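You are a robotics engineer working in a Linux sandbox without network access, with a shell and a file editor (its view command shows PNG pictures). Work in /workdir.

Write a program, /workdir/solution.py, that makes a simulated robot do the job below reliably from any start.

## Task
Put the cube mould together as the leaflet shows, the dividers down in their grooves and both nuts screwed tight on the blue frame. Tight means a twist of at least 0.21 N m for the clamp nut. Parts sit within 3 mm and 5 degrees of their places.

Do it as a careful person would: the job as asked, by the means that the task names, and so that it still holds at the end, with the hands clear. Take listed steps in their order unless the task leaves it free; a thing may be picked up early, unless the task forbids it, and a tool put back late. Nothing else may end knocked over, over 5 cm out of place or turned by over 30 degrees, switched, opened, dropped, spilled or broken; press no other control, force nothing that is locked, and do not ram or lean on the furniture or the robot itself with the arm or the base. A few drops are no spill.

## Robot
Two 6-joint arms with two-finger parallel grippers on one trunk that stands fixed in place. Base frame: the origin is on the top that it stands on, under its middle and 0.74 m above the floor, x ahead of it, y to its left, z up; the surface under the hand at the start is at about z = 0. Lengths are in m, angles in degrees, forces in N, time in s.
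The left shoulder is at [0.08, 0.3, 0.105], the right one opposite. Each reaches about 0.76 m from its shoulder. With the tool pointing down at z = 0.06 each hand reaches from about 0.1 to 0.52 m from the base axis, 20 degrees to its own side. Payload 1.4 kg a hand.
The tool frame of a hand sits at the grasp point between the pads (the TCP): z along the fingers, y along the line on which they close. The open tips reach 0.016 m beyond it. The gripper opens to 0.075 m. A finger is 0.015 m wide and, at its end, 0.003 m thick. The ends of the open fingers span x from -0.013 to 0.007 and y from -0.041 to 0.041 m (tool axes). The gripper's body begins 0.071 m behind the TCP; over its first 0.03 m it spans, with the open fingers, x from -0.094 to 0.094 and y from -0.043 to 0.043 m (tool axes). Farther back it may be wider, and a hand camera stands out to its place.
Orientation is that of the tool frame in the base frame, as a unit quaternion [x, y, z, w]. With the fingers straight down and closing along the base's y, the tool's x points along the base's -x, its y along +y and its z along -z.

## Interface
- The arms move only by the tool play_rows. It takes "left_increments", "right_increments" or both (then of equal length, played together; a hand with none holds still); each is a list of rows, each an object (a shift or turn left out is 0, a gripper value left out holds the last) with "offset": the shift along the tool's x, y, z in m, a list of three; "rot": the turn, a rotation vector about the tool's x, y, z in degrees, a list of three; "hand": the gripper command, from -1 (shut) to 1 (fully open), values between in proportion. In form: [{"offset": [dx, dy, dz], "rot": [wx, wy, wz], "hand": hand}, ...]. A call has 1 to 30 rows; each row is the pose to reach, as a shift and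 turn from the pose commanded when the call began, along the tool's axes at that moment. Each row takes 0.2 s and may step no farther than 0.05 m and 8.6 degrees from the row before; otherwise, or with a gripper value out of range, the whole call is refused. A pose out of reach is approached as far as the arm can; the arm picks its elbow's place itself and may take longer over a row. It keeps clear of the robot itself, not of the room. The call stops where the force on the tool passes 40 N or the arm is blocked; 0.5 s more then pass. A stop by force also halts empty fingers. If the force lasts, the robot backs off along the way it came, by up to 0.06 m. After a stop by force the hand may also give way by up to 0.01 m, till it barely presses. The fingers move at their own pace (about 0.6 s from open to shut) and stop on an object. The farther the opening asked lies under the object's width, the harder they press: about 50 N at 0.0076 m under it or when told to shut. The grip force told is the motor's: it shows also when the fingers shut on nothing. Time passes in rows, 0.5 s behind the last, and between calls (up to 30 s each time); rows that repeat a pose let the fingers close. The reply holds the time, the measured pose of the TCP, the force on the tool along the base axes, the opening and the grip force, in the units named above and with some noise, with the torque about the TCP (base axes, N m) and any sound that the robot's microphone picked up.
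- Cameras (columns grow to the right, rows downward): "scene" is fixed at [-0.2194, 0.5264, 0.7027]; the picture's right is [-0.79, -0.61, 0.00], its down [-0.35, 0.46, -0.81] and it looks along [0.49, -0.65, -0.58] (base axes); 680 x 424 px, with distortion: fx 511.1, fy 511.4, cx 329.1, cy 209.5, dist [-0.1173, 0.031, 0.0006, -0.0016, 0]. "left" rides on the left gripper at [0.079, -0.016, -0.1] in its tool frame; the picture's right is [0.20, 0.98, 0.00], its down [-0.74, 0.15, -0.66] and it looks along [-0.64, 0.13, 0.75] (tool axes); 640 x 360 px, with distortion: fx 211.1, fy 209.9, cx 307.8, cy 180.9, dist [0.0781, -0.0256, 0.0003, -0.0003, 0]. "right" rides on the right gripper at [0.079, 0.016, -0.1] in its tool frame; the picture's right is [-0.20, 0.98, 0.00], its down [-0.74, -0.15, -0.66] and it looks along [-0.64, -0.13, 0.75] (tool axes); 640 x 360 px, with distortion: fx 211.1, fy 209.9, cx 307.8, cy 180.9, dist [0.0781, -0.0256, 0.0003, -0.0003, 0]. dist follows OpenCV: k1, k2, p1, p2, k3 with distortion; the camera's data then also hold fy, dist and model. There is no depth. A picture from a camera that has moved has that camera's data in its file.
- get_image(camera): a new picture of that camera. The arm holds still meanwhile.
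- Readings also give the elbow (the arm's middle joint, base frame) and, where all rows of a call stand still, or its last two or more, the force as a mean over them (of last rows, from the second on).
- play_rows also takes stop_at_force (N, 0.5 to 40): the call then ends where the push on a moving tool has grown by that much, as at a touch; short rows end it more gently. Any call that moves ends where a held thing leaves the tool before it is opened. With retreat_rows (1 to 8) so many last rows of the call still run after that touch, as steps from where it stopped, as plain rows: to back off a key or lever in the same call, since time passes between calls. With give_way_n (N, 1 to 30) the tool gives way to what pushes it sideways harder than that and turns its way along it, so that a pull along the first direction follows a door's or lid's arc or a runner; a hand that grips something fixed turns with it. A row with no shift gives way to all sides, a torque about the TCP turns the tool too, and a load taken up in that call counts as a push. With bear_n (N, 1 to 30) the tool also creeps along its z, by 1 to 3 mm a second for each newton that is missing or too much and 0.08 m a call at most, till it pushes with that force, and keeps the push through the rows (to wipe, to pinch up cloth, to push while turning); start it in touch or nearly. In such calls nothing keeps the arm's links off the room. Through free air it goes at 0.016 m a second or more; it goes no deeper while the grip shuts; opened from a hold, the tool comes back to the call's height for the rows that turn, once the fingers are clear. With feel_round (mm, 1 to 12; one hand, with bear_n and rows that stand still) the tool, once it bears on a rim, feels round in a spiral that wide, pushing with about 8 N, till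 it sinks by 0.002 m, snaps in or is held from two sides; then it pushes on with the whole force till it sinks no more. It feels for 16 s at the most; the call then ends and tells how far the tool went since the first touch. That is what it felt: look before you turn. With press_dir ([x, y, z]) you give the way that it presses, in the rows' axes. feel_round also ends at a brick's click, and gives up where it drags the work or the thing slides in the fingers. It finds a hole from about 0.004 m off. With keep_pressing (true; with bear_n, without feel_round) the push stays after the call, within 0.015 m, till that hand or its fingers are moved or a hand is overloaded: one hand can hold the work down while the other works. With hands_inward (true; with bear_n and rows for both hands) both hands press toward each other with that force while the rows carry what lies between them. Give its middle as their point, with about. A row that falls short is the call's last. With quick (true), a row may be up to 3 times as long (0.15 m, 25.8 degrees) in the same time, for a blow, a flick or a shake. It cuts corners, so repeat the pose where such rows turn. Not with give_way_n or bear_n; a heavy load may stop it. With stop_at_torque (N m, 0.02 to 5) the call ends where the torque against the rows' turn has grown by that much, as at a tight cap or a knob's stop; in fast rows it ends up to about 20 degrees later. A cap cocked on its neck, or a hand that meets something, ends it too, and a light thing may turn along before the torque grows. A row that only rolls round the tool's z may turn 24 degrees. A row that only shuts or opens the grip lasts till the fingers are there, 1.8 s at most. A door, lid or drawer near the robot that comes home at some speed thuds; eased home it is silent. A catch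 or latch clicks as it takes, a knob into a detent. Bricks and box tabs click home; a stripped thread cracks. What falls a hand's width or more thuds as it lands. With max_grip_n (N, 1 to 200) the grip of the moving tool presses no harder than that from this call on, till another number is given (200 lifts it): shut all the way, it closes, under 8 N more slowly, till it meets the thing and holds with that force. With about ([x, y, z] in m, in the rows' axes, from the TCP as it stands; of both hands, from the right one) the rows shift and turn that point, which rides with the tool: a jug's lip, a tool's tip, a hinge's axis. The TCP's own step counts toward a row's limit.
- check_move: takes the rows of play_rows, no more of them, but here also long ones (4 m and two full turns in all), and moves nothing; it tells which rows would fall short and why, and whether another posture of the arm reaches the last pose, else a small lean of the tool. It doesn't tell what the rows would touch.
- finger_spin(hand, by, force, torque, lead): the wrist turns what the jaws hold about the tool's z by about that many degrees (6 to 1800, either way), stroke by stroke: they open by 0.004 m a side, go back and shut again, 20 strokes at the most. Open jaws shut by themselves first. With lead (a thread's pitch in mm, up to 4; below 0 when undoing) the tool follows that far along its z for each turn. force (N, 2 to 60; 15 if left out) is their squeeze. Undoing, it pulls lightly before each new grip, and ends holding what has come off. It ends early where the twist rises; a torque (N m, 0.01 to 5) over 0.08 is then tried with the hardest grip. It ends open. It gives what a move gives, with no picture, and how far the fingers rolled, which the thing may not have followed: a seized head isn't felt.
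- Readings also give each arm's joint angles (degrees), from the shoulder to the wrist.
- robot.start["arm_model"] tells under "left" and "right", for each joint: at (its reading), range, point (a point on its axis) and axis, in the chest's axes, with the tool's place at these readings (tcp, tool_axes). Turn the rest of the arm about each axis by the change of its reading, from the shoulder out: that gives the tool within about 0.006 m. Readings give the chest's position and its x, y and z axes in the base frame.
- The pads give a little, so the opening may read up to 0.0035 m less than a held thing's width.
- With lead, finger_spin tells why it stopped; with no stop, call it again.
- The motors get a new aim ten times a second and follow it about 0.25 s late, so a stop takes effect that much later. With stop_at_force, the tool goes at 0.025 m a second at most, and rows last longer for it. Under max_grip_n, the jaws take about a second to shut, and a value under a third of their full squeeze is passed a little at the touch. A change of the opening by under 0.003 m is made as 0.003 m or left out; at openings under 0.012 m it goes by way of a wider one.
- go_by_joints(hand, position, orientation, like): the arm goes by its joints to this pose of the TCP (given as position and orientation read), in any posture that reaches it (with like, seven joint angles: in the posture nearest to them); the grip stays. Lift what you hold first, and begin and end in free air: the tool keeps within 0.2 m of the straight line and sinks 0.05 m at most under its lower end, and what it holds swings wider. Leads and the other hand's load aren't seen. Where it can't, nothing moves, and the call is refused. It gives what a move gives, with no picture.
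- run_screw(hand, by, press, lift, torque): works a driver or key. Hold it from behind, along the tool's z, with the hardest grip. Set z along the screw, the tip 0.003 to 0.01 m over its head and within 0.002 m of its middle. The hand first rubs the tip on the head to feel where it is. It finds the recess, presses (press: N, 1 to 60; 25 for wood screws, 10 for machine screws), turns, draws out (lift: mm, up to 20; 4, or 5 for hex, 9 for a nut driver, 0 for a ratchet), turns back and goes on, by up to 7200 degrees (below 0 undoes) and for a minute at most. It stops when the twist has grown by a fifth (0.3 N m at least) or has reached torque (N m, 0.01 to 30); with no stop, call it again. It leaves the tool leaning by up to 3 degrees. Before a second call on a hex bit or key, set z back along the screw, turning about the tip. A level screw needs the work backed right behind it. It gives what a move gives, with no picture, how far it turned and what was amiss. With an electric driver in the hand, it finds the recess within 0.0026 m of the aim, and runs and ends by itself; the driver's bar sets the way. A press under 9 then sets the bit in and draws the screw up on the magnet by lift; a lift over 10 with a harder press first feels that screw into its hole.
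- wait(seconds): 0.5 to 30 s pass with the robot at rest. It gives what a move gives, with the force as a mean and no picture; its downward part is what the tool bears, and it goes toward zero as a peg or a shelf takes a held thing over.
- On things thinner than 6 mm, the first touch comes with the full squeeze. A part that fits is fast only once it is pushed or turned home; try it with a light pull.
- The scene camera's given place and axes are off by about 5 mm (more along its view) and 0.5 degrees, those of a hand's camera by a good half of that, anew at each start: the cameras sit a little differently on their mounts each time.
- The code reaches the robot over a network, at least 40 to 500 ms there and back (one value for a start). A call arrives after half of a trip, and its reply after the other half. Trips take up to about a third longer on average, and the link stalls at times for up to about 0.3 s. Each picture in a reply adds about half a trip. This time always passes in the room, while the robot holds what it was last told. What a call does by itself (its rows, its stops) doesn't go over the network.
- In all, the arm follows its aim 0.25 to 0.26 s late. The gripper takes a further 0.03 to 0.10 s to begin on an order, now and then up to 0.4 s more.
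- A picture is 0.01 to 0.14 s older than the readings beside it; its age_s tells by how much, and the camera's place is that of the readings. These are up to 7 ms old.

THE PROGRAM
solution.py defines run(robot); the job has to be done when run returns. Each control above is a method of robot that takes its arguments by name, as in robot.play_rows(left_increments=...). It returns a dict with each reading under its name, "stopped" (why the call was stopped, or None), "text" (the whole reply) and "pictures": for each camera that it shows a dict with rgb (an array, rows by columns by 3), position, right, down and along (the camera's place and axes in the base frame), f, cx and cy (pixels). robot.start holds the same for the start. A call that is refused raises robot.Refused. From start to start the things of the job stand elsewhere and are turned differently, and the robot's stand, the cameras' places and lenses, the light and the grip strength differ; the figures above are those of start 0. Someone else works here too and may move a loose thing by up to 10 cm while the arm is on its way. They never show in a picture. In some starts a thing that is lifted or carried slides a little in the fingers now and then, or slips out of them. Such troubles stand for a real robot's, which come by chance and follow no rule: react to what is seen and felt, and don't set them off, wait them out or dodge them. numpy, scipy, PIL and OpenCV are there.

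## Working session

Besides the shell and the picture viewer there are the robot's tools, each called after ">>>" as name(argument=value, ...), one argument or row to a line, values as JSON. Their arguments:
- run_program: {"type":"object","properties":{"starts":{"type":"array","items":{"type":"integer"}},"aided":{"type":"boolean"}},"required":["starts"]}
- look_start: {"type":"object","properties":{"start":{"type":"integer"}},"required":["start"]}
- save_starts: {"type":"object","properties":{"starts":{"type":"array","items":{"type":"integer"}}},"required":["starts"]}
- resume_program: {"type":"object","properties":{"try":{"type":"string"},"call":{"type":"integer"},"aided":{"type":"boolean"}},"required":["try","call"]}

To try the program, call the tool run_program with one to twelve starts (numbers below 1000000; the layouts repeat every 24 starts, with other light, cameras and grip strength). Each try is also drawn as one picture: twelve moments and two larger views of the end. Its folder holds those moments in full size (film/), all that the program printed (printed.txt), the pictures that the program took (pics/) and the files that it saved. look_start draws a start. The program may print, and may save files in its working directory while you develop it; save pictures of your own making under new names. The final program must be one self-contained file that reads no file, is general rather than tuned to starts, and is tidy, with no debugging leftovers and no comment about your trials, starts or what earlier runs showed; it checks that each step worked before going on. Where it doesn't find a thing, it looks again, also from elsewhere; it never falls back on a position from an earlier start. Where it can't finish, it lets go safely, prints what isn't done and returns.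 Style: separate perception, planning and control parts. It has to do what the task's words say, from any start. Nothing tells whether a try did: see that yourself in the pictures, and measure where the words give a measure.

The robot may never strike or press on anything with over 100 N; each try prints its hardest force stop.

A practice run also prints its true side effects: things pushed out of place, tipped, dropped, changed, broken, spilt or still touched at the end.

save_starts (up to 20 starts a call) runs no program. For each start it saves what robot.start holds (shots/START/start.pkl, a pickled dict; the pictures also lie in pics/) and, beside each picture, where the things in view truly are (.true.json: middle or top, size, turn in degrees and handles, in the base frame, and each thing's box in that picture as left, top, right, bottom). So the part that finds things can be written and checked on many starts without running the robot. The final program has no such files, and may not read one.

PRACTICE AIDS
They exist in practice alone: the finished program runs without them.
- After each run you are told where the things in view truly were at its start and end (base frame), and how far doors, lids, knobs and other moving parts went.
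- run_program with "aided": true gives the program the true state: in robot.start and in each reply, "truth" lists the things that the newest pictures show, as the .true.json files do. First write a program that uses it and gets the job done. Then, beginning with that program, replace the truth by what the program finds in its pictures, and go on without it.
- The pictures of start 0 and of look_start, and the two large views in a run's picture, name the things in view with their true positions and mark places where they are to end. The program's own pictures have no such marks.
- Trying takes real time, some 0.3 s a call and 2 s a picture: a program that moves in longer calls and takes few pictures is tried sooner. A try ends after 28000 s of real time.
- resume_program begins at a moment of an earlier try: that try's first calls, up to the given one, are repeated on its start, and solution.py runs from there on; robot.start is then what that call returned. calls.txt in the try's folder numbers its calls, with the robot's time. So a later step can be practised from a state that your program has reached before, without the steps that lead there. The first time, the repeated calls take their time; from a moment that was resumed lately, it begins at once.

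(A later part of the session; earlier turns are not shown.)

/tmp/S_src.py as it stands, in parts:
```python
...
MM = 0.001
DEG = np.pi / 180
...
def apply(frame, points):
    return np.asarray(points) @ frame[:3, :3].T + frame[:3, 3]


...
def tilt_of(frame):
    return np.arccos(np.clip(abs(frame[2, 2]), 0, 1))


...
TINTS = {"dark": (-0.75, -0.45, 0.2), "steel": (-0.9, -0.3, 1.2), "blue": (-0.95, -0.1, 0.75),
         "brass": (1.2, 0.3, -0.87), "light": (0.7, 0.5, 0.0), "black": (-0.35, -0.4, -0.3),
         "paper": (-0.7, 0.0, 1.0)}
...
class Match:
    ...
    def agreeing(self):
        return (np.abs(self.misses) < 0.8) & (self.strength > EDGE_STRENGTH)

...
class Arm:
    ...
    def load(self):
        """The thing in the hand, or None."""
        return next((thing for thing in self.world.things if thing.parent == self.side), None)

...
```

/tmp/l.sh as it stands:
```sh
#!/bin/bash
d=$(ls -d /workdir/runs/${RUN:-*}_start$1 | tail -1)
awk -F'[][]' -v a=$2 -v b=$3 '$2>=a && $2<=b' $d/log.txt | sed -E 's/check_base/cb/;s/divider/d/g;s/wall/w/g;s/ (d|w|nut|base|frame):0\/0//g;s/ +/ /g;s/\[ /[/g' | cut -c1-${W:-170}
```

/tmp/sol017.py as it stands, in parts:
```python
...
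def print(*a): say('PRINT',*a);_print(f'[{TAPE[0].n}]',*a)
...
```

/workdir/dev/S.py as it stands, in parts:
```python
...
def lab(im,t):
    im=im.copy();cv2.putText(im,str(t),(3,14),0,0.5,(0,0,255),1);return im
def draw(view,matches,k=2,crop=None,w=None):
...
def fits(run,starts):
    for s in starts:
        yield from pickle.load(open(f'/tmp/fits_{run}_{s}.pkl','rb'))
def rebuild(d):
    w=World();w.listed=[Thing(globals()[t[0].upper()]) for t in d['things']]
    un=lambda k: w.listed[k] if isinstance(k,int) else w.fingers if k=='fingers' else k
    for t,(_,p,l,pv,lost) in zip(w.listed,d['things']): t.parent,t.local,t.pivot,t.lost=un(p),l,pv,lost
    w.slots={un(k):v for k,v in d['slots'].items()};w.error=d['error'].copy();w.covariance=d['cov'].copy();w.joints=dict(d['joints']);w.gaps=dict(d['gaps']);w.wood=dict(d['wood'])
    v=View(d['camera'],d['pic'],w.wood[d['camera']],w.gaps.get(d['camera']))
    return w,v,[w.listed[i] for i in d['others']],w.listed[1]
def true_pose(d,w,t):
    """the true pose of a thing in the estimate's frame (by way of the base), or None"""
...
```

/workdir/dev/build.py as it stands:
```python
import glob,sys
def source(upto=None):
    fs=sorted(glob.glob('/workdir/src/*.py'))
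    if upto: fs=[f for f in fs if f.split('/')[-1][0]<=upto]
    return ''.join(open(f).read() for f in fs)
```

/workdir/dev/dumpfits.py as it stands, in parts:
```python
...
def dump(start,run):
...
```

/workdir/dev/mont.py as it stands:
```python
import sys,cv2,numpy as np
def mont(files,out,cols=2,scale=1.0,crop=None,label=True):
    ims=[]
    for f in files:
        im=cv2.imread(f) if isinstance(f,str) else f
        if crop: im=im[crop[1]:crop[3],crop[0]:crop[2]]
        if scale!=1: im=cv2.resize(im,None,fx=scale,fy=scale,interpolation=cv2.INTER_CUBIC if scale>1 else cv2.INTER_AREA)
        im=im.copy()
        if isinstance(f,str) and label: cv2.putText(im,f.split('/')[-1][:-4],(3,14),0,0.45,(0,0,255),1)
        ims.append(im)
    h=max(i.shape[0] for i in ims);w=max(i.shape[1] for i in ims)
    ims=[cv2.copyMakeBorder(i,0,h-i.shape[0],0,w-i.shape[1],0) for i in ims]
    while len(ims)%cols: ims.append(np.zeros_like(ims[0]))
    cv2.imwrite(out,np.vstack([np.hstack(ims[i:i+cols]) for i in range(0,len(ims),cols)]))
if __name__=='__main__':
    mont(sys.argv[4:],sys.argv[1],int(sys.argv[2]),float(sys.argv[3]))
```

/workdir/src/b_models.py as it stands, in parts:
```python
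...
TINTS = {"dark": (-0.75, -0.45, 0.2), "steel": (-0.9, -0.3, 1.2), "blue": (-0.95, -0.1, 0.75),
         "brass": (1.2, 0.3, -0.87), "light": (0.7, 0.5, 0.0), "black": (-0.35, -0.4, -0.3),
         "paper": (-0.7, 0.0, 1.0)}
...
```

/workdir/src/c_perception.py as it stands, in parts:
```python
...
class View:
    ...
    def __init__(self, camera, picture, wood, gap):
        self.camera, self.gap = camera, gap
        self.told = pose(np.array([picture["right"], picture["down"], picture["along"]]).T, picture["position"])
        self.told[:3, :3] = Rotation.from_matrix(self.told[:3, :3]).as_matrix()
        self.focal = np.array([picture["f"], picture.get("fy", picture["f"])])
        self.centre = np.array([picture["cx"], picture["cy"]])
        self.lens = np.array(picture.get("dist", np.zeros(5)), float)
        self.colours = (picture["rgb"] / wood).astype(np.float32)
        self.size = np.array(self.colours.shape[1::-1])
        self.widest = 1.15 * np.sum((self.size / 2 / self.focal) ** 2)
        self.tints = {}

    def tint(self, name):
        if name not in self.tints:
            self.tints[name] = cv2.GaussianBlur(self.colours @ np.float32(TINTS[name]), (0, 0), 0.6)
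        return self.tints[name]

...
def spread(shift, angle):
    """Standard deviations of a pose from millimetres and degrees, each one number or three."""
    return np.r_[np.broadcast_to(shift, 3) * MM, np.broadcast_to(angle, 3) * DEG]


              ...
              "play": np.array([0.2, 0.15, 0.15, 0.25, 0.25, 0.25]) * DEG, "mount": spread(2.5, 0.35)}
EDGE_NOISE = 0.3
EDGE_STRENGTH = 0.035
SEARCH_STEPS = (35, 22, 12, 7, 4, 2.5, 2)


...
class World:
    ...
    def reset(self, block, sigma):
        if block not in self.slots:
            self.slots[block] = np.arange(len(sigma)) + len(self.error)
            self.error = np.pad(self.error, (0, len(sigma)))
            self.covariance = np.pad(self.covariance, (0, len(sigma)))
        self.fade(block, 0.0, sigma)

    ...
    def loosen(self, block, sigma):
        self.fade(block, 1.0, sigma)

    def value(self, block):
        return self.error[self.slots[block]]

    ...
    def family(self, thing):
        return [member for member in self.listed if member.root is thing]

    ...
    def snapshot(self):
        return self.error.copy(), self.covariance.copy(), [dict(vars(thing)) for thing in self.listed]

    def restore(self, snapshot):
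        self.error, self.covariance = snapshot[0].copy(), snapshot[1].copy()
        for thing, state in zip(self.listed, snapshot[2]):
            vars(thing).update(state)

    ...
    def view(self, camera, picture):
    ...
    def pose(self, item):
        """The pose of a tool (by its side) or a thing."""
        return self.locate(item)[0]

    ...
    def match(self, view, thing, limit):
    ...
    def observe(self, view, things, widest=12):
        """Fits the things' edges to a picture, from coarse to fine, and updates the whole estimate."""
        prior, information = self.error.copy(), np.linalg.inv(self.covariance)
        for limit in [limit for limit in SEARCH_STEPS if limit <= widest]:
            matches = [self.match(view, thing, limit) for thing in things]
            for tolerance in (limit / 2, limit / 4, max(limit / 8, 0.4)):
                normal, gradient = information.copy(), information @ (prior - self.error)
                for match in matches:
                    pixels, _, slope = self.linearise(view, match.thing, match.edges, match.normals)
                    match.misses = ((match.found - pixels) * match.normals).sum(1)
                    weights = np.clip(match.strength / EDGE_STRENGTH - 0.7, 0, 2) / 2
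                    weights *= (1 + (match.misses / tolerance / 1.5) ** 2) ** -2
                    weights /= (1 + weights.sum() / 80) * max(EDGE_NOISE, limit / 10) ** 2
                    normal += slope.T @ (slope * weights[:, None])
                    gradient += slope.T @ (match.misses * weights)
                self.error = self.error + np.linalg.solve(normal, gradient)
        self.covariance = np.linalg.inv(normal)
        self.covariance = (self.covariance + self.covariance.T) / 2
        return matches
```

View /workdir/pics/m.png

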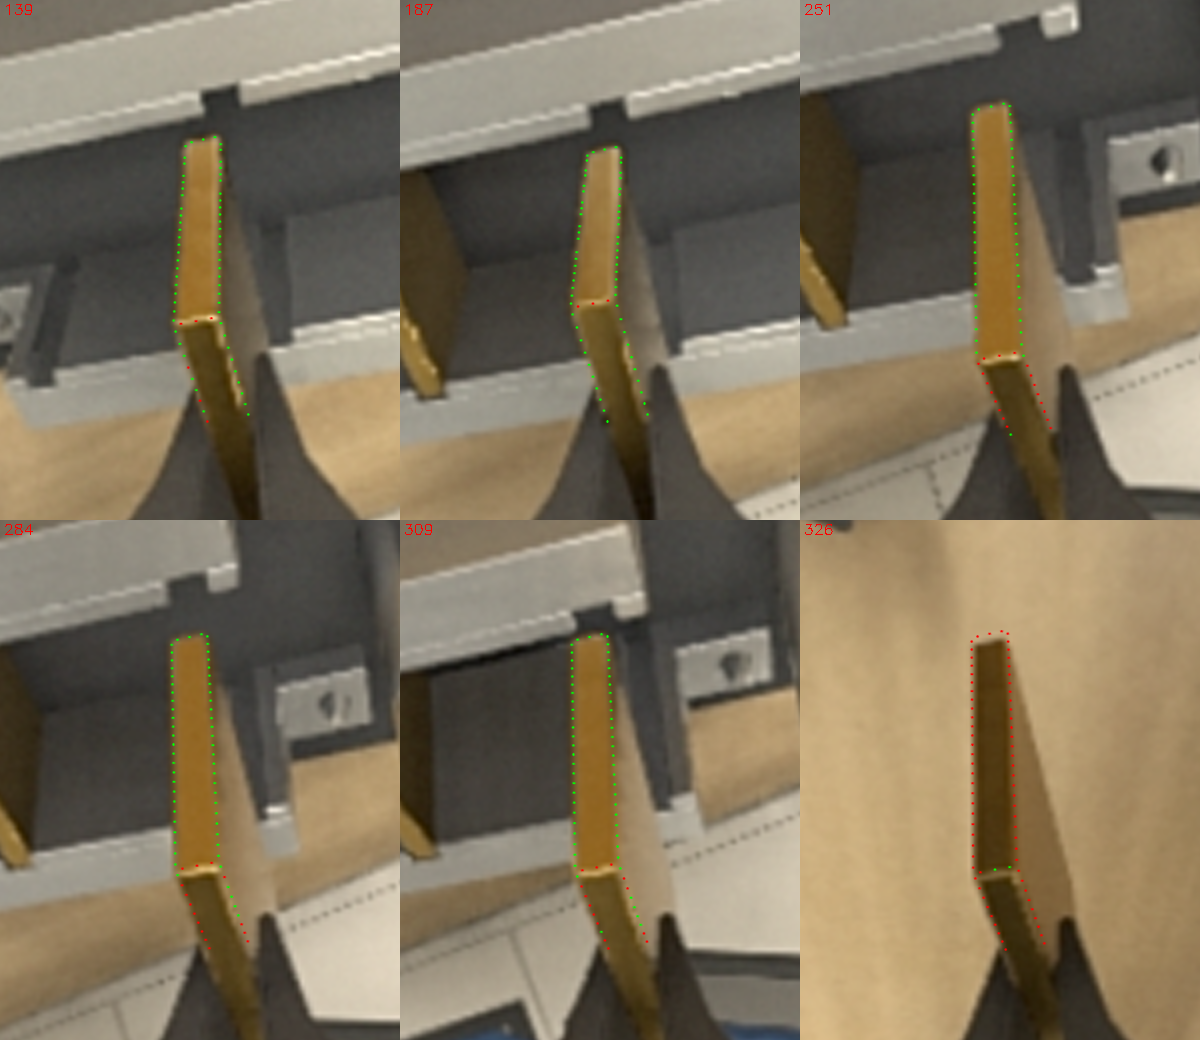

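```bash
cd /workdir; export OMP_NUM_THREADS=1; python3 - <<'EOF'
def sub(p,*pairs):
    s=open(p).read()
    for a,b in pairs:
        assert s.count(a)==1,(p,a,s.count(a))
        s=s.replace(a,b)
    open(p,'w').write(s)
sub('src/c_perception.py',
('''        self.colours = (picture["rgb"] / wood).astype(np.float32)
''','''        self.colours = (picture["rgb"] / wood).astype(np.float32)
        grey = cv2.cvtColor(picture["rgb"], cv2.COLOR_RGB2GRAY).astype(np.float32)
        self.softened = self.colours + ((cv2.GaussianBlur(grey, (0, 0), SOFT) - grey)[..., None] / wood).astype(np.float32)
'''),
('''cv2.GaussianBlur(self.colours @ np.float32(TINTS[name]), (0, 0), 0.6)''','''cv2.GaussianBlur((self.softened if name == "brass" else self.colours) @ np.float32(TINTS[name]), (0, 0), 0.6)'''),
('''                    normal += slope.T @ (slope * weights[:, None])
                    gradient += slope.T @ (match.misses * weights)
''','''                    common = weights / (weights.sum() + SWELL ** -2)
                    normal += slope.T @ ((slope - common @ slope) * weights[:, None])
                    gradient += slope.T @ ((match.misses - common @ match.misses) * weights)
'''),
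('EDGE_NOISE = 0.3\n','EDGE_NOISE = 0.3\nSWELL = 0.2\nSOFT = 1.0\n'))
EOF
cat > /tmp/seq.py <<'EOF'
import sys;sys.path.insert(0,'/workdir/dev')
import S
from S import *
np.set_printoptions(precision=2,suppress=True,linewidth=170)
D=[d for d in pickle.load(open('/tmp/divfits.pkl','rb')) if not(d['start']==68 and d['n']>500)]
seqs=[];cur=None
for d in D:
    if d['caller']!='check_load': cur=None;continue
    if cur is None or cur[0]['others']!=d['others'] or cur[0]['start']!=d['start']: cur=[];seqs.append(cur)
    if len(cur)<7: cur.append(d)
OLD=spread((3,0.2,3),(0.3,5,0.3))
def run(sig,first=None,chi=0,verbose=False):
    E=[];A=[]
    for q in seqs:
        w,v,o,b=rebuild(q[0]);t=o[0];sl=w.slots[t];w.covariance[sl,sl]-=OLD**2
        if first is not None: w.reset(t,first)
        for i,d in enumerate(q):
            v=w.view(d['camera'],d['pic']);v.gap=d['gaps'][d['camera']]
            s=sig*{'put_i':1,'set_d':1,'lead_':1/3,'push_':np.array((.2,1,.5,1,1,1))}[d['caller2'][:5]]
            before=w.snapshot();w.loosen(t,s);M=w.observe(v,o+w.family(b),22)
            if chi:
                ch=w.error[sl]-before[0][sl];C=w.covariance[np.ix_(sl,sl)]+before[1][np.ix_(sl,sl)]
                if ch@np.linalg.solve(C,ch)<chi: w.restore(before);w.loosen(t,s/10);M=w.observe(v,o+w.family(b),22)
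            tp=true_pose(d,w,t)
            if tp is None: continue
            e=(apply(w.pose(t),t.shape.solids.centre)-tp[0])@w.pose(v.camera)[:3,:3]/MM
            if d['caller2']!='set_down': E.append(np.r_[e,np.round(tilt_of(w.pose(t))/DEG-tp[1]['tilt'],1)])
            A.append(M[0].share)
            if verbose: print(d['start'],d['n'],d['caller2'][:5],e,round(tilt_of(w.pose(t))/DEG,1),tp[1]['tilt'],round(M[0].share,2))
    E=np.array(E);A=np.array(A)
    return f'mean {E.mean(0)} sd {E.std(0)} max {np.abs(E).max(0)} agree {A.mean():.2f} {np.sort(A)[:3]}'
NEW=spread((3,0.03,3),(0.05,5,0.05))
if __name__=='__main__':
  if sys.argv[1]=='a':
    print(len(seqs),sum(map(len,seqs)))
    S.SWELL=1e-3;S.SOFT=.1;print('old',run(OLD),flush=True)
    S.SWELL=.3;print('swell',run(OLD),flush=True)
    print('swell,tight',run(NEW),flush=True)
  else:
    S.SWELL=.3
    for soft,tint in ((1,(.9,.5,-1.4)),(1.3,(.9,.5,-1.4)),(1,(1.1,.3,-1.3))):
        S.SOFT=soft;TINTS['brass']=tint;print(soft,tint,run(NEW),flush=True)
EOF
python3 /tmp/seq.py a > /tmp/o1 2>&1 & python3 /tmp/seq.py b > /tmp/o2 2>&1; wait; cat /tmp/o1 /tmp/o2
```

```text
45 155
old mean [-1.15 -0.07  1.05  0.1 ] sd [1.15 0.5  3.15 1.18] max [4.01 1.38 8.83 4.2 ] agree 0.87 [0.53 0.65 0.73]
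swell mean [-1.2  -0.03  0.81  0.14] sd [0.85 0.41 2.01 0.99] max [3.59 0.97 7.19 2.9 ] agree 0.86 [0.51 0.65 0.71]
swell,tight mean [-1.12 -0.04  0.72  0.11] sd [0.76 0.4  1.66 0.92] max [3.43 0.9  5.68 2.6 ] agree 0.86 [0.5  0.65 0.72]
1 (0.9, 0.5, -1.4) mean [-0.85 -0.04  0.41  0.22] sd [0.75 0.42 1.11 0.77] max [3.01 0.92 3.37 2.6 ] agree 0.90 [0.56 0.67 0.7 ]
1.3 (0.9, 0.5, -1.4) mean [-0.82 -0.04  0.25  0.2 ] sd [0.72 0.41 1.08 0.68] max [3.04 0.93 2.9  2.5 ] agree 0.92 [0.65 0.71 0.73]
1 (1.1, 0.3, -1.3) mean [-0.84 -0.03  0.35  0.24] sd [0.73 0.41 1.12 0.73] max [2.97 0.93 3.41 2.6 ] agree 0.91 [0.63 0.64 0.73]
```

```bash
cd /workdir; export OMP_NUM_THREADS=1; cat > /tmp/b.py <<'EOF'
import sys;sys.path.insert(0,'/tmp')
from seq import *
import S
S.SWELL=.3;S.SOFT=1.3;TINTS['brass']=(.9,.5,-1.4)
F=spread((1.3,.12,.8),(.2,1,.2))
if sys.argv[1]=='a':
    print('first',run(NEW,F),flush=True)
    print('first chi',run(NEW,F,6),flush=True)
    print('small',run(spread((1.5,0.03,2.5),(0.05,3,0.05)),F),flush=True)
else:
    S.SWELL=.6;print('sw.6',run(NEW,F),flush=True)
    S.SWELL=.3;S.SOFT=1.7;print('soft1.7',run(NEW,F),flush=True)
    S.SOFT=1.3;TINTS['brass']=(1,.2,-1.2);print('tint',run(NEW,F),flush=True)
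EOF
python3 /tmp/b.py a > /tmp/o1 2>&1 & python3 /tmp/b.py b > /tmp/o2 2>&1; wait; cat /tmp/o1 /tmp/o2
```

```text
first mean [-0.96 -0.07  0.55  0.15] sd [0.66 0.39 0.99 0.66] max [2.81 0.9  2.91 2.5 ] agree 0.92 [0.64 0.69 0.72]
first chi mean [-0.97 -0.07  0.62  0.08] sd [0.62 0.38 0.71 0.48] max [2.81 0.81 2.   2.  ] agree 0.92 [0.63 0.69 0.72]
small mean [-0.98 -0.08  0.62  0.13] sd [0.66 0.39 0.96 0.65] max [2.95 0.87 2.85 2.4 ] agree 0.92 [0.65 0.68 0.72]
sw.6 mean [-0.93 -0.06  0.5   0.16] sd [0.67 0.38 0.96 0.65] max [2.8  0.86 2.9  2.5 ] agree 0.92 [0.65 0.69 0.73]
soft1.7 mean [-0.98 -0.07  0.54  0.16] sd [0.67 0.38 1.07 0.67] max [2.85 0.9  3.5  2.4 ] agree 0.92 [0.64 0.71 0.76]
tint mean [-0.96 -0.07  0.57  0.13] sd [0.66 0.39 1.02 0.68] max [2.76 0.89 3.07 2.6 ] agree 0.92 [0.65 0.69 0.71]
```

```bash
cd /workdir; export OMP_NUM_THREADS=1; sed -i 's/"brass": (1.2, 0.3, -0.87)/"brass": (0.9, 0.5, -1.4)/' src/b_models.py; sed -i 's/^SWELL = 0.2/SWELL = 0.3/;s/^SOFT = 1.0/SOFT = 1.3/' src/c_perception.py; cat > /tmp/b.py <<'EOF'
import sys;sys.path.insert(0,'/tmp')
import seq
from seq import *
import S
F=spread((1.3,.12,.8),(.2,1,.2))
if sys.argv[1]=='a':
  A=[d for d in fits('018',[63,68,60,62,64,65,66,70,69,61]) if d['others'] and d['things'][d['others'][0]][0]!='divider' and d['caller']=='check_load']
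  for kind in ('wall','frame','nut'):
    seq.seqs=[];cur=None
    for d in A:
        if d['things'][d['others'][0]][0]!=kind: continue
        if cur is None or cur[0]['others']!=d['others'] or cur[0]['start']!=d['start'] or cur[-1]['caller2']=='set_down': cur=[];seq.seqs.append(cur)
        cur.append(d)
    S.SWELL=1e-3;print(kind,'old',run(OLD),flush=True);S.SWELL=.3
    print(kind,'new',run(NEW,F,6),flush=True)
else:
  for d in pickle.load(open('/tmp/divfits.pkl','rb')):
    if d['caller'] not in('sits','put_in'): continue
    w,v,o,b=rebuild(d);M=w.observe(v,o+w.family(b),12);t=o[0];val=w.value(t);tp=true_pose(d,w,t)
    print(d['start'],d['n'],f'{M[0].share:.2f}',(val[2]/MM).round(1),(val[3:5]/DEG).round(1),tp[1]['foot_top_z'][0],end=' | ')
EOF
python3 /tmp/b.py a > /tmp/o1 2>&1 & python3 /tmp/b.py b > /tmp/o2 2>&1; wait; cat /tmp/o1 /tmp/o2
```

```text
wall old mean [ 0.76 -0.07 -0.61 -0.14] sd [1.29 0.79 1.24 0.67] max [4.72 2.81 4.11 2.6 ] agree 0.90 [0.78 0.81 0.81]
wall new mean [ 0.55  0.01 -0.25 -0.18] sd [1.23 0.63 0.76 0.57] max [4.96 1.59 2.22 1.4 ] agree 0.89 [0.76 0.76 0.78]
frame old mean [-0.33  1.23 -0.67 -0.02] sd [1.56 3.68 3.04 0.72] max [ 6.62 18.03 13.72  1.6 ] agree 0.97 [0.64 0.95 0.96]
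frame new mean [-0.24  1.17 -0.72 -0.18] sd [1.83 3.3  2.56 0.51] max [ 7.94 16.18 11.69  1.3 ] agree 0.98 [0.84 0.95 0.96]
nut old mean [ 0.48  0.01 -0.06 -0.1 ] sd [0.67 0.82 1.19 0.83] max [1.63 1.48 2.47 1.7 ] agree 0.90 [0.55 0.64 0.72]
nut new mean [ 0.78  0.05 -0.63 -0.28] sd [0.53 0.84 0.73 0.5 ] max [1.83 1.6  2.41 1.6 ] agree 0.90 [0.64 0.64 0.68]
63 178 1.00 -0.8 [0.1 0.3] 0.012 | 63 210 1.00 0.2 [0.2 0.4] 0.012 | 63 242 1.00 0.9 [-0.2  0.4] 0.012 | 68 175 1.00 -0.6 [-0.1 -0.2] 0.012 | 68 278 1.00 -0.5 [0.  0.1] 0.012 | 68 416 0.98 -0.7 [0.  0.1] 0.012 | 60 146 1.00 0.4 [0.1 0.3] 0.012 | 60 176 1.00 0.6 [0.3 0.4] 0.012 | 60 178 1.00 -0.3 [0.2 0.4] 0.012 | 60 206 1.00 0.9 [ 0.1 -0. ] 0.012 | 60 208 1.00 1.2 [0.1 0.2] 0.012 | 60 208 1.00 1.2 [0.1 0.2] 0.012 | 60 247 1.00 -0.8 [0.8 0.2] 0.012 | 60 249 0.95 -0.7 [-0.1  0.2] 0.012 | 60 276 1.00 1.0 [0.1 0.1] 0.012 | 60 278 0.91 0.1 [0.7 0.1] 0.012 | 62 137 0.98 -0.1 [0.5 0.3] 0.012 | 62 168 0.98 0.2 [0.  0.3] 0.012 | 62 170 0.95 -0.5 [0.6 0.1] 0.012 | 62 170 0.95 -0.5 [0.6 0.1] 0.012 | 62 202 0.98 0.3 [ 0.3 -0.4] 0.012 | 62 233 0.98 0.3 [0.1 0.2] 0.012 | 62 270 1.00 -0.5 [-0.2 -0. ] 0.012 | 62 272 1.00 -0.5 [-0.9  0. ] 0.012 | 64 162 0.98 -0.1 [-0.1  0.5] 0.012 | 64 194 0.98 -0.0 [-0.   0.2] 0.012 | 64 223 0.98 0.6 [-0.1  0.3] 0.012 | 64 225 0.98 -0.5 [0.4 0.1] 0.012 | 64 252 1.00 -0.0 [0.2 0.2] 0.012 | 65 118 1.00 0.7 [ 0.4 -0. ] 0.012 | 65 120 0.90 2.3 [-0.2 -0.5] 0.012 | 65 120 0.90 2.3 [-0.2 -0.5] 0.012 | 65 152 0.97 1.2 [-0.8  0.1] 0.012 | 65 154 1.00 0.0 [0.  0.1] 0.012 | 65 154 1.00 0.0 [0.  0.1] 0.012 | 65 187 1.00 1.0 [0.1 0.1] 0.012 | 65 189 0.97 0.3 [-0.3 -0.1] 0.012 | 65 229 0.96 -1.1 [ 1.  -0.5] 0.012 | 65 231 1.00 0.2 [-0.4 -0.2] 0.012 | 65 231 1.00 0.2 [-0.4 -0.2] 0.012 | 65 263 1.00 1.8 [-0.   0.1]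 0.012 | 65 294 1.00 -0.5 [0.7 0.6] 0.012 | 65 296 1.00 -0.0 [0.  0.4] 0.012 | 65 323 0.94 -1.0 [ 0.6 -0. ] 0.012 | 65 325 1.00 -0.5 [0.2 0.1] 0.012 | 66 133 0.98 -0.0 [0.2 0. ] 0.012 | 66 162 0.98 -0.5 [0.2 0.1] 0.012 | 66 190 0.98 0.9 [ 0.1 -0.1] 0.012 | 66 192 0.98 -0.1 [ 0.7 -0.2] 0.012 | 66 225 0.95 0.1 [0.2 0.1] 0.012 | 70 122 0.92 -0.1 [ 0.4 -0.2] 0.012 | 70 153 0.96 0.4 [ 0.2 -0.2] 0.012 | 70 184 0.96 -0.3 [ 0.3 -0.5] 0.012 | 70 186 1.00 0.7 [ 0.2 -0.5] 0.012 | 70 217 1.00 0.2 [ 0.  -0.3] 0.012 | 69 164 1.00 -0.8 [ 0.3 -0.4] 0.012 | 69 195 0.95 -0.3 [ 0.4 -0.1] 0.012 | 69 197 0.95 -0.0 [0.5 0. ] 0.012 | 69 226 1.00 0.4 [0.3 0.5] 0.012 | 69 254 0.98 -0.5 [0.4 0.2] 0.012 | 61 115 0.96 -0.0 [-0.2 -0.2] 0.012 | 61 147 1.00 -0.8 [ 0.4 -0.1] 0.012 | 61 179 1.00 -0.4 [-0.   0.2] 0.012 | 61 211 1.00 -0.4 [ 0.3 -0. ] 0.012 | 
```

```bash
cd /workdir; export OMP_NUM_THREADS=1; cat > /tmp/b.py <<'EOF'
import sys;sys.path.insert(0,'/tmp')
import seq
from seq import *
import S
F=spread((1.3,.12,.8),(.2,1,.2))
A=[d for d in fits('018',[63,68,60,62,64,65,66,70,69,61]) if d['others'] and d['things'][d['others'][0]][0]!='divider' and d['caller']=='check_load']
pickle.dump(A,open('/tmp/othfits.pkl','wb'))
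for kind in sys.argv[1:]:
    seq.seqs=[];cur=None
    for d in A:
        if d['things'][d['others'][0]][0]!=kind: continue
        if cur is None or cur[0]['others']!=d['others'] or cur[0]['start']!=d['start'] or cur[-1]['caller2']=='set_down': cur=[];seq.seqs.append(cur)
        cur.append(d)
    print(kind,'new',run(NEW,F,6,True),flush=True)
EOF
python3 /tmp/b.py frame > /tmp/o1 2>&1 ; python3 /tmp/b.py wall > /tmp/o2 2>&1;  cat /tmp/o1; awk -F'[][]' '{split($2,a," "); if (a[1]>2||a[1]<-2) print}' /tmp/o2
```

```text
60 290 put_i [ 0.34  0.14 -1.3 ] 2.1 2 0.99
60 295 lead_ [ 0.27  0.5  -0.71] 0.2 1 0.98
60 299 push_ [ 0.1   0.23 -0.85] 0.8 1 0.99
62 283 put_i [ 0.25  1.04 -0.06] 1.6 2 0.98
62 288 lead_ [0.09 0.73 0.1 ] 0.2 0 0.98
62 292 push_ [-0.56  0.42  0.61] 0.4 0 0.95
64 262 put_i [-0.85  0.22 -0.6 ] 0.2 0 1.0
64 266 lead_ [ 0.11  0.11 -0.07] 0.4 1 1.0
64 271 push_ [-0.21 -0.45  0.13] 0.4 1 1.0
65 337 put_i [ 0.72  1.01 -1.1 ] 1.1 1 0.98
65 342 lead_ [ 1.14  0.43 -2.28] 0.4 1 0.97
65 346 push_ [ 0.99  0.21 -2.32] 0.4 1 0.99
66 235 put_i [-0.41  0.35  0.36] 1.0 1 0.96
66 239 lead_ [-0.79  0.79  0.07] 0.5 1 0.96
66 242 push_ [-0.98  0.02  0.12] 0.5 1 0.99
70 228 put_i [-0.48  0.78  1.35] 1.4 1 0.99
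70 232 lead_ [-0.36  0.61  0.23] 0.4 0 0.99
70 238 push_ [-0.71 -0.04  0.87] 0.2 0 0.98
69 265 put_i [1.4  0.94 0.52] 1.8 1 0.99
69 269 lead_ [1.51 0.41 0.12] 0.2 1 0.98
69 274 push_ [1.11 0.99 0.77] 0.7 2 1.0
61 232 put_i [ -7.94  16.18 -11.69] 3.2 3 0.84
frame new mean [-0.24  1.17 -0.72 -0.18] sd [1.83 3.3  2.56 0.51] max [ 7.94 16.18 11.69  1.3 ] agree 0.98 [0.84 0.95 0.96]
63 84 lead_ [ 3.37 -0.63  0.45] 0.4 0 0.98
63 88 push_ [ 2.56 -0.64 -0.02] 0.4 1 0.98
62 46 put_i [2.64 0.63 0.76] 0.8 1 0.89
62 72 set_d [ 2.24  1.38 -0.86] 2.9 2 0.93
64 89 lead_ [ 2.53  0.19 -0.47] 0.4 1 0.87
64 94 push_ [ 2.33  0.21 -0.7 ] 0.3 0 0.91
69 79 lead_ [ 4.12  0.32 -0.21] 0.8 2 1.0
69 86 push_ [ 4.96  0.76 -1.12] 0.8 1 1.0
```

```bash
cd /workdir; export OMP_NUM_THREADS=1; W=150 /tmp/l.sh 69 40 92; cat > /tmp/b.py <<'EOF'
import sys;sys.path.insert(0,'/workdir/dev')
from S import *
np.set_printoptions(precision=1,suppress=True,linewidth=170)
ims=[]
for d in pickle.load(open('/tmp/othfits.pkl','rb')):
    if (d['start'],d['n']) in [(69,79),(69,86),(63,84),(61,232)]:
        w,v,o,b=rebuild(d);M=w.observe(v,o+w.family(b),22);ims.append(lab(draw(v,M,1.3),(d['start'],d['n'])))
        print([(m.thing.shape.name,m.agreeing.sum(),len(m.edges)) for m in M],[u for u in d['truth'] if u['name'] in('mould base',)])
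mont(ims,'/workdir/pics/m.png',2)
EOF
python3 /tmp/b.py
```

```text
[42] spot left w (0.102,0.005,-0.000,-106) [5.6 -4.9 0.1 0. -0. -0.5]
[44] spot left w (0.260,0.238,0.000,79) [-4.9 2.7 0. 0. -0. -1. ]
[44] take_up w right lean 6 at [-12.02 -0. 37.31] cost 1.9 -> base (0.000,0.033,0.012,0)
[47] spot right w False False 
[47] PRINT Trouble: the w is not where it was
[48] search ['w']
[54] spot right w (0.105,0.005,-0.000,-106) 
[54] spot right w (0.105,0.005,-0.000,-106) [-0. 0.1 -0. -0. 0. -0. ]
[54] search []
[54] take_up w right lean 12 at [2.93 -0. 37.62] cost 1.3 -> base (0.000,0.033,0.012,0)
[56] spot right w False False 
[56] PRINT Trouble: the w is not where it was
[57] search ['w']
[63] spot right w (0.109,0.001,0.000,-106) 
[63] spot right w (0.109,0.002,0.000,-106) [-0.1 -0.3 0. 0. 0. -0. ]
[63] search []
[63] take_up w right lean 12 at [2.93 -0. 37.62] cost 0.5 -> base (0.000,0.033,0.012,0)
[65] spot right w (0.113,0.002,0.000,-106) [-1.6 3.5 0.1 0. 0. 0. ]
[72] take_up gap 0.0159 sag [-0.92 -3.44 9.03] F [-0.2 -3.5 -6.2] M [0.05 -0.02 -0.01]
[74] cb w:77/77 base:55/55 [1.6 0.3 -3.3 0.2 -1.9 -0.1]
[79] cb w:77/77 base:47/47 [1.7 0.3 -3.6 0.3 -2.1 -0.2]
[85] work_in True depth [5.71 11.38] miss [4.5 -1.3 -3.1 -0.2 -1.5 0.3] F [1. -0.2 -2. ]
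[86] cb w:78/78 base:66/66 [2.2 0.2 -3.4 0.2 -5.4 -0.3]
[87] press_down miss [3.5 -0.2 2.7 -0.1 -0.6 0.2] F [-3.3 -0.7 4.5]
[91] cb w:147/163 base:103/103 w:147/163 [0.3 -0.4 1.5 0.2 1.1 -0.1]
[91] cb base:102/102 w:145/167 
[91] put_in w [0.3 -0.3 0.1 0.1 0.1 -0.2]
[91] take_up w left lean 0 at [-3. 0. 37.] cost 0.0 -> table (0.207,-0.026,0.000,23)
[('wall', np.int64(92), 94), ('base', np.int64(78), 78)] [{'name': 'mould base', 'centre': [0.348, -0.046, 0.047], 'size': [0.274, 0.116, 0.094], 'yaw': 71.0, 'tilt': 0, 'foot_top_z': [0.0, 0.094]}]
[('wall', np.int64(77), 77), ('base', np.int64(47), 47)] [{'name': 'mould base', 'centre': [0.288, -0.202, 0.047], 'size': [0.274, 0.116, 0.094], 'yaw': -10.0, 'tilt': 0, 'foot_top_z': [0.0, 0.094]}]
[('wall', np.int64(78), 78), ('base', np.int64(66), 66)] [{'name': 'mould base', 'centre': [0.288, -0.202, 0.047], 'size': [0.274, 0.116, 0.094], 'yaw': -10.0, 'tilt': 0, 'foot_top_z': [0.0, 0.094]}]
[('frame', np.int64(166), 195), ('base', np.int64(0), 32), ('wall', np.int64(34), 76), ('wall', np.int64(0), 53), ('divider', np.int64(0), 7), ('divider', np.int64(0), 0), ('divider', np.int64(0), 0), ('divider', np.int64(0), 0)] [{'name': 'mould base', 'centre': [0.336, -0.172, 0.047], 'size': [0.274, 0.116, 0.094], 'yaw': -49.0, 'tilt': 0, 'foot_top_z': [0.0, 0.094]}]
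```

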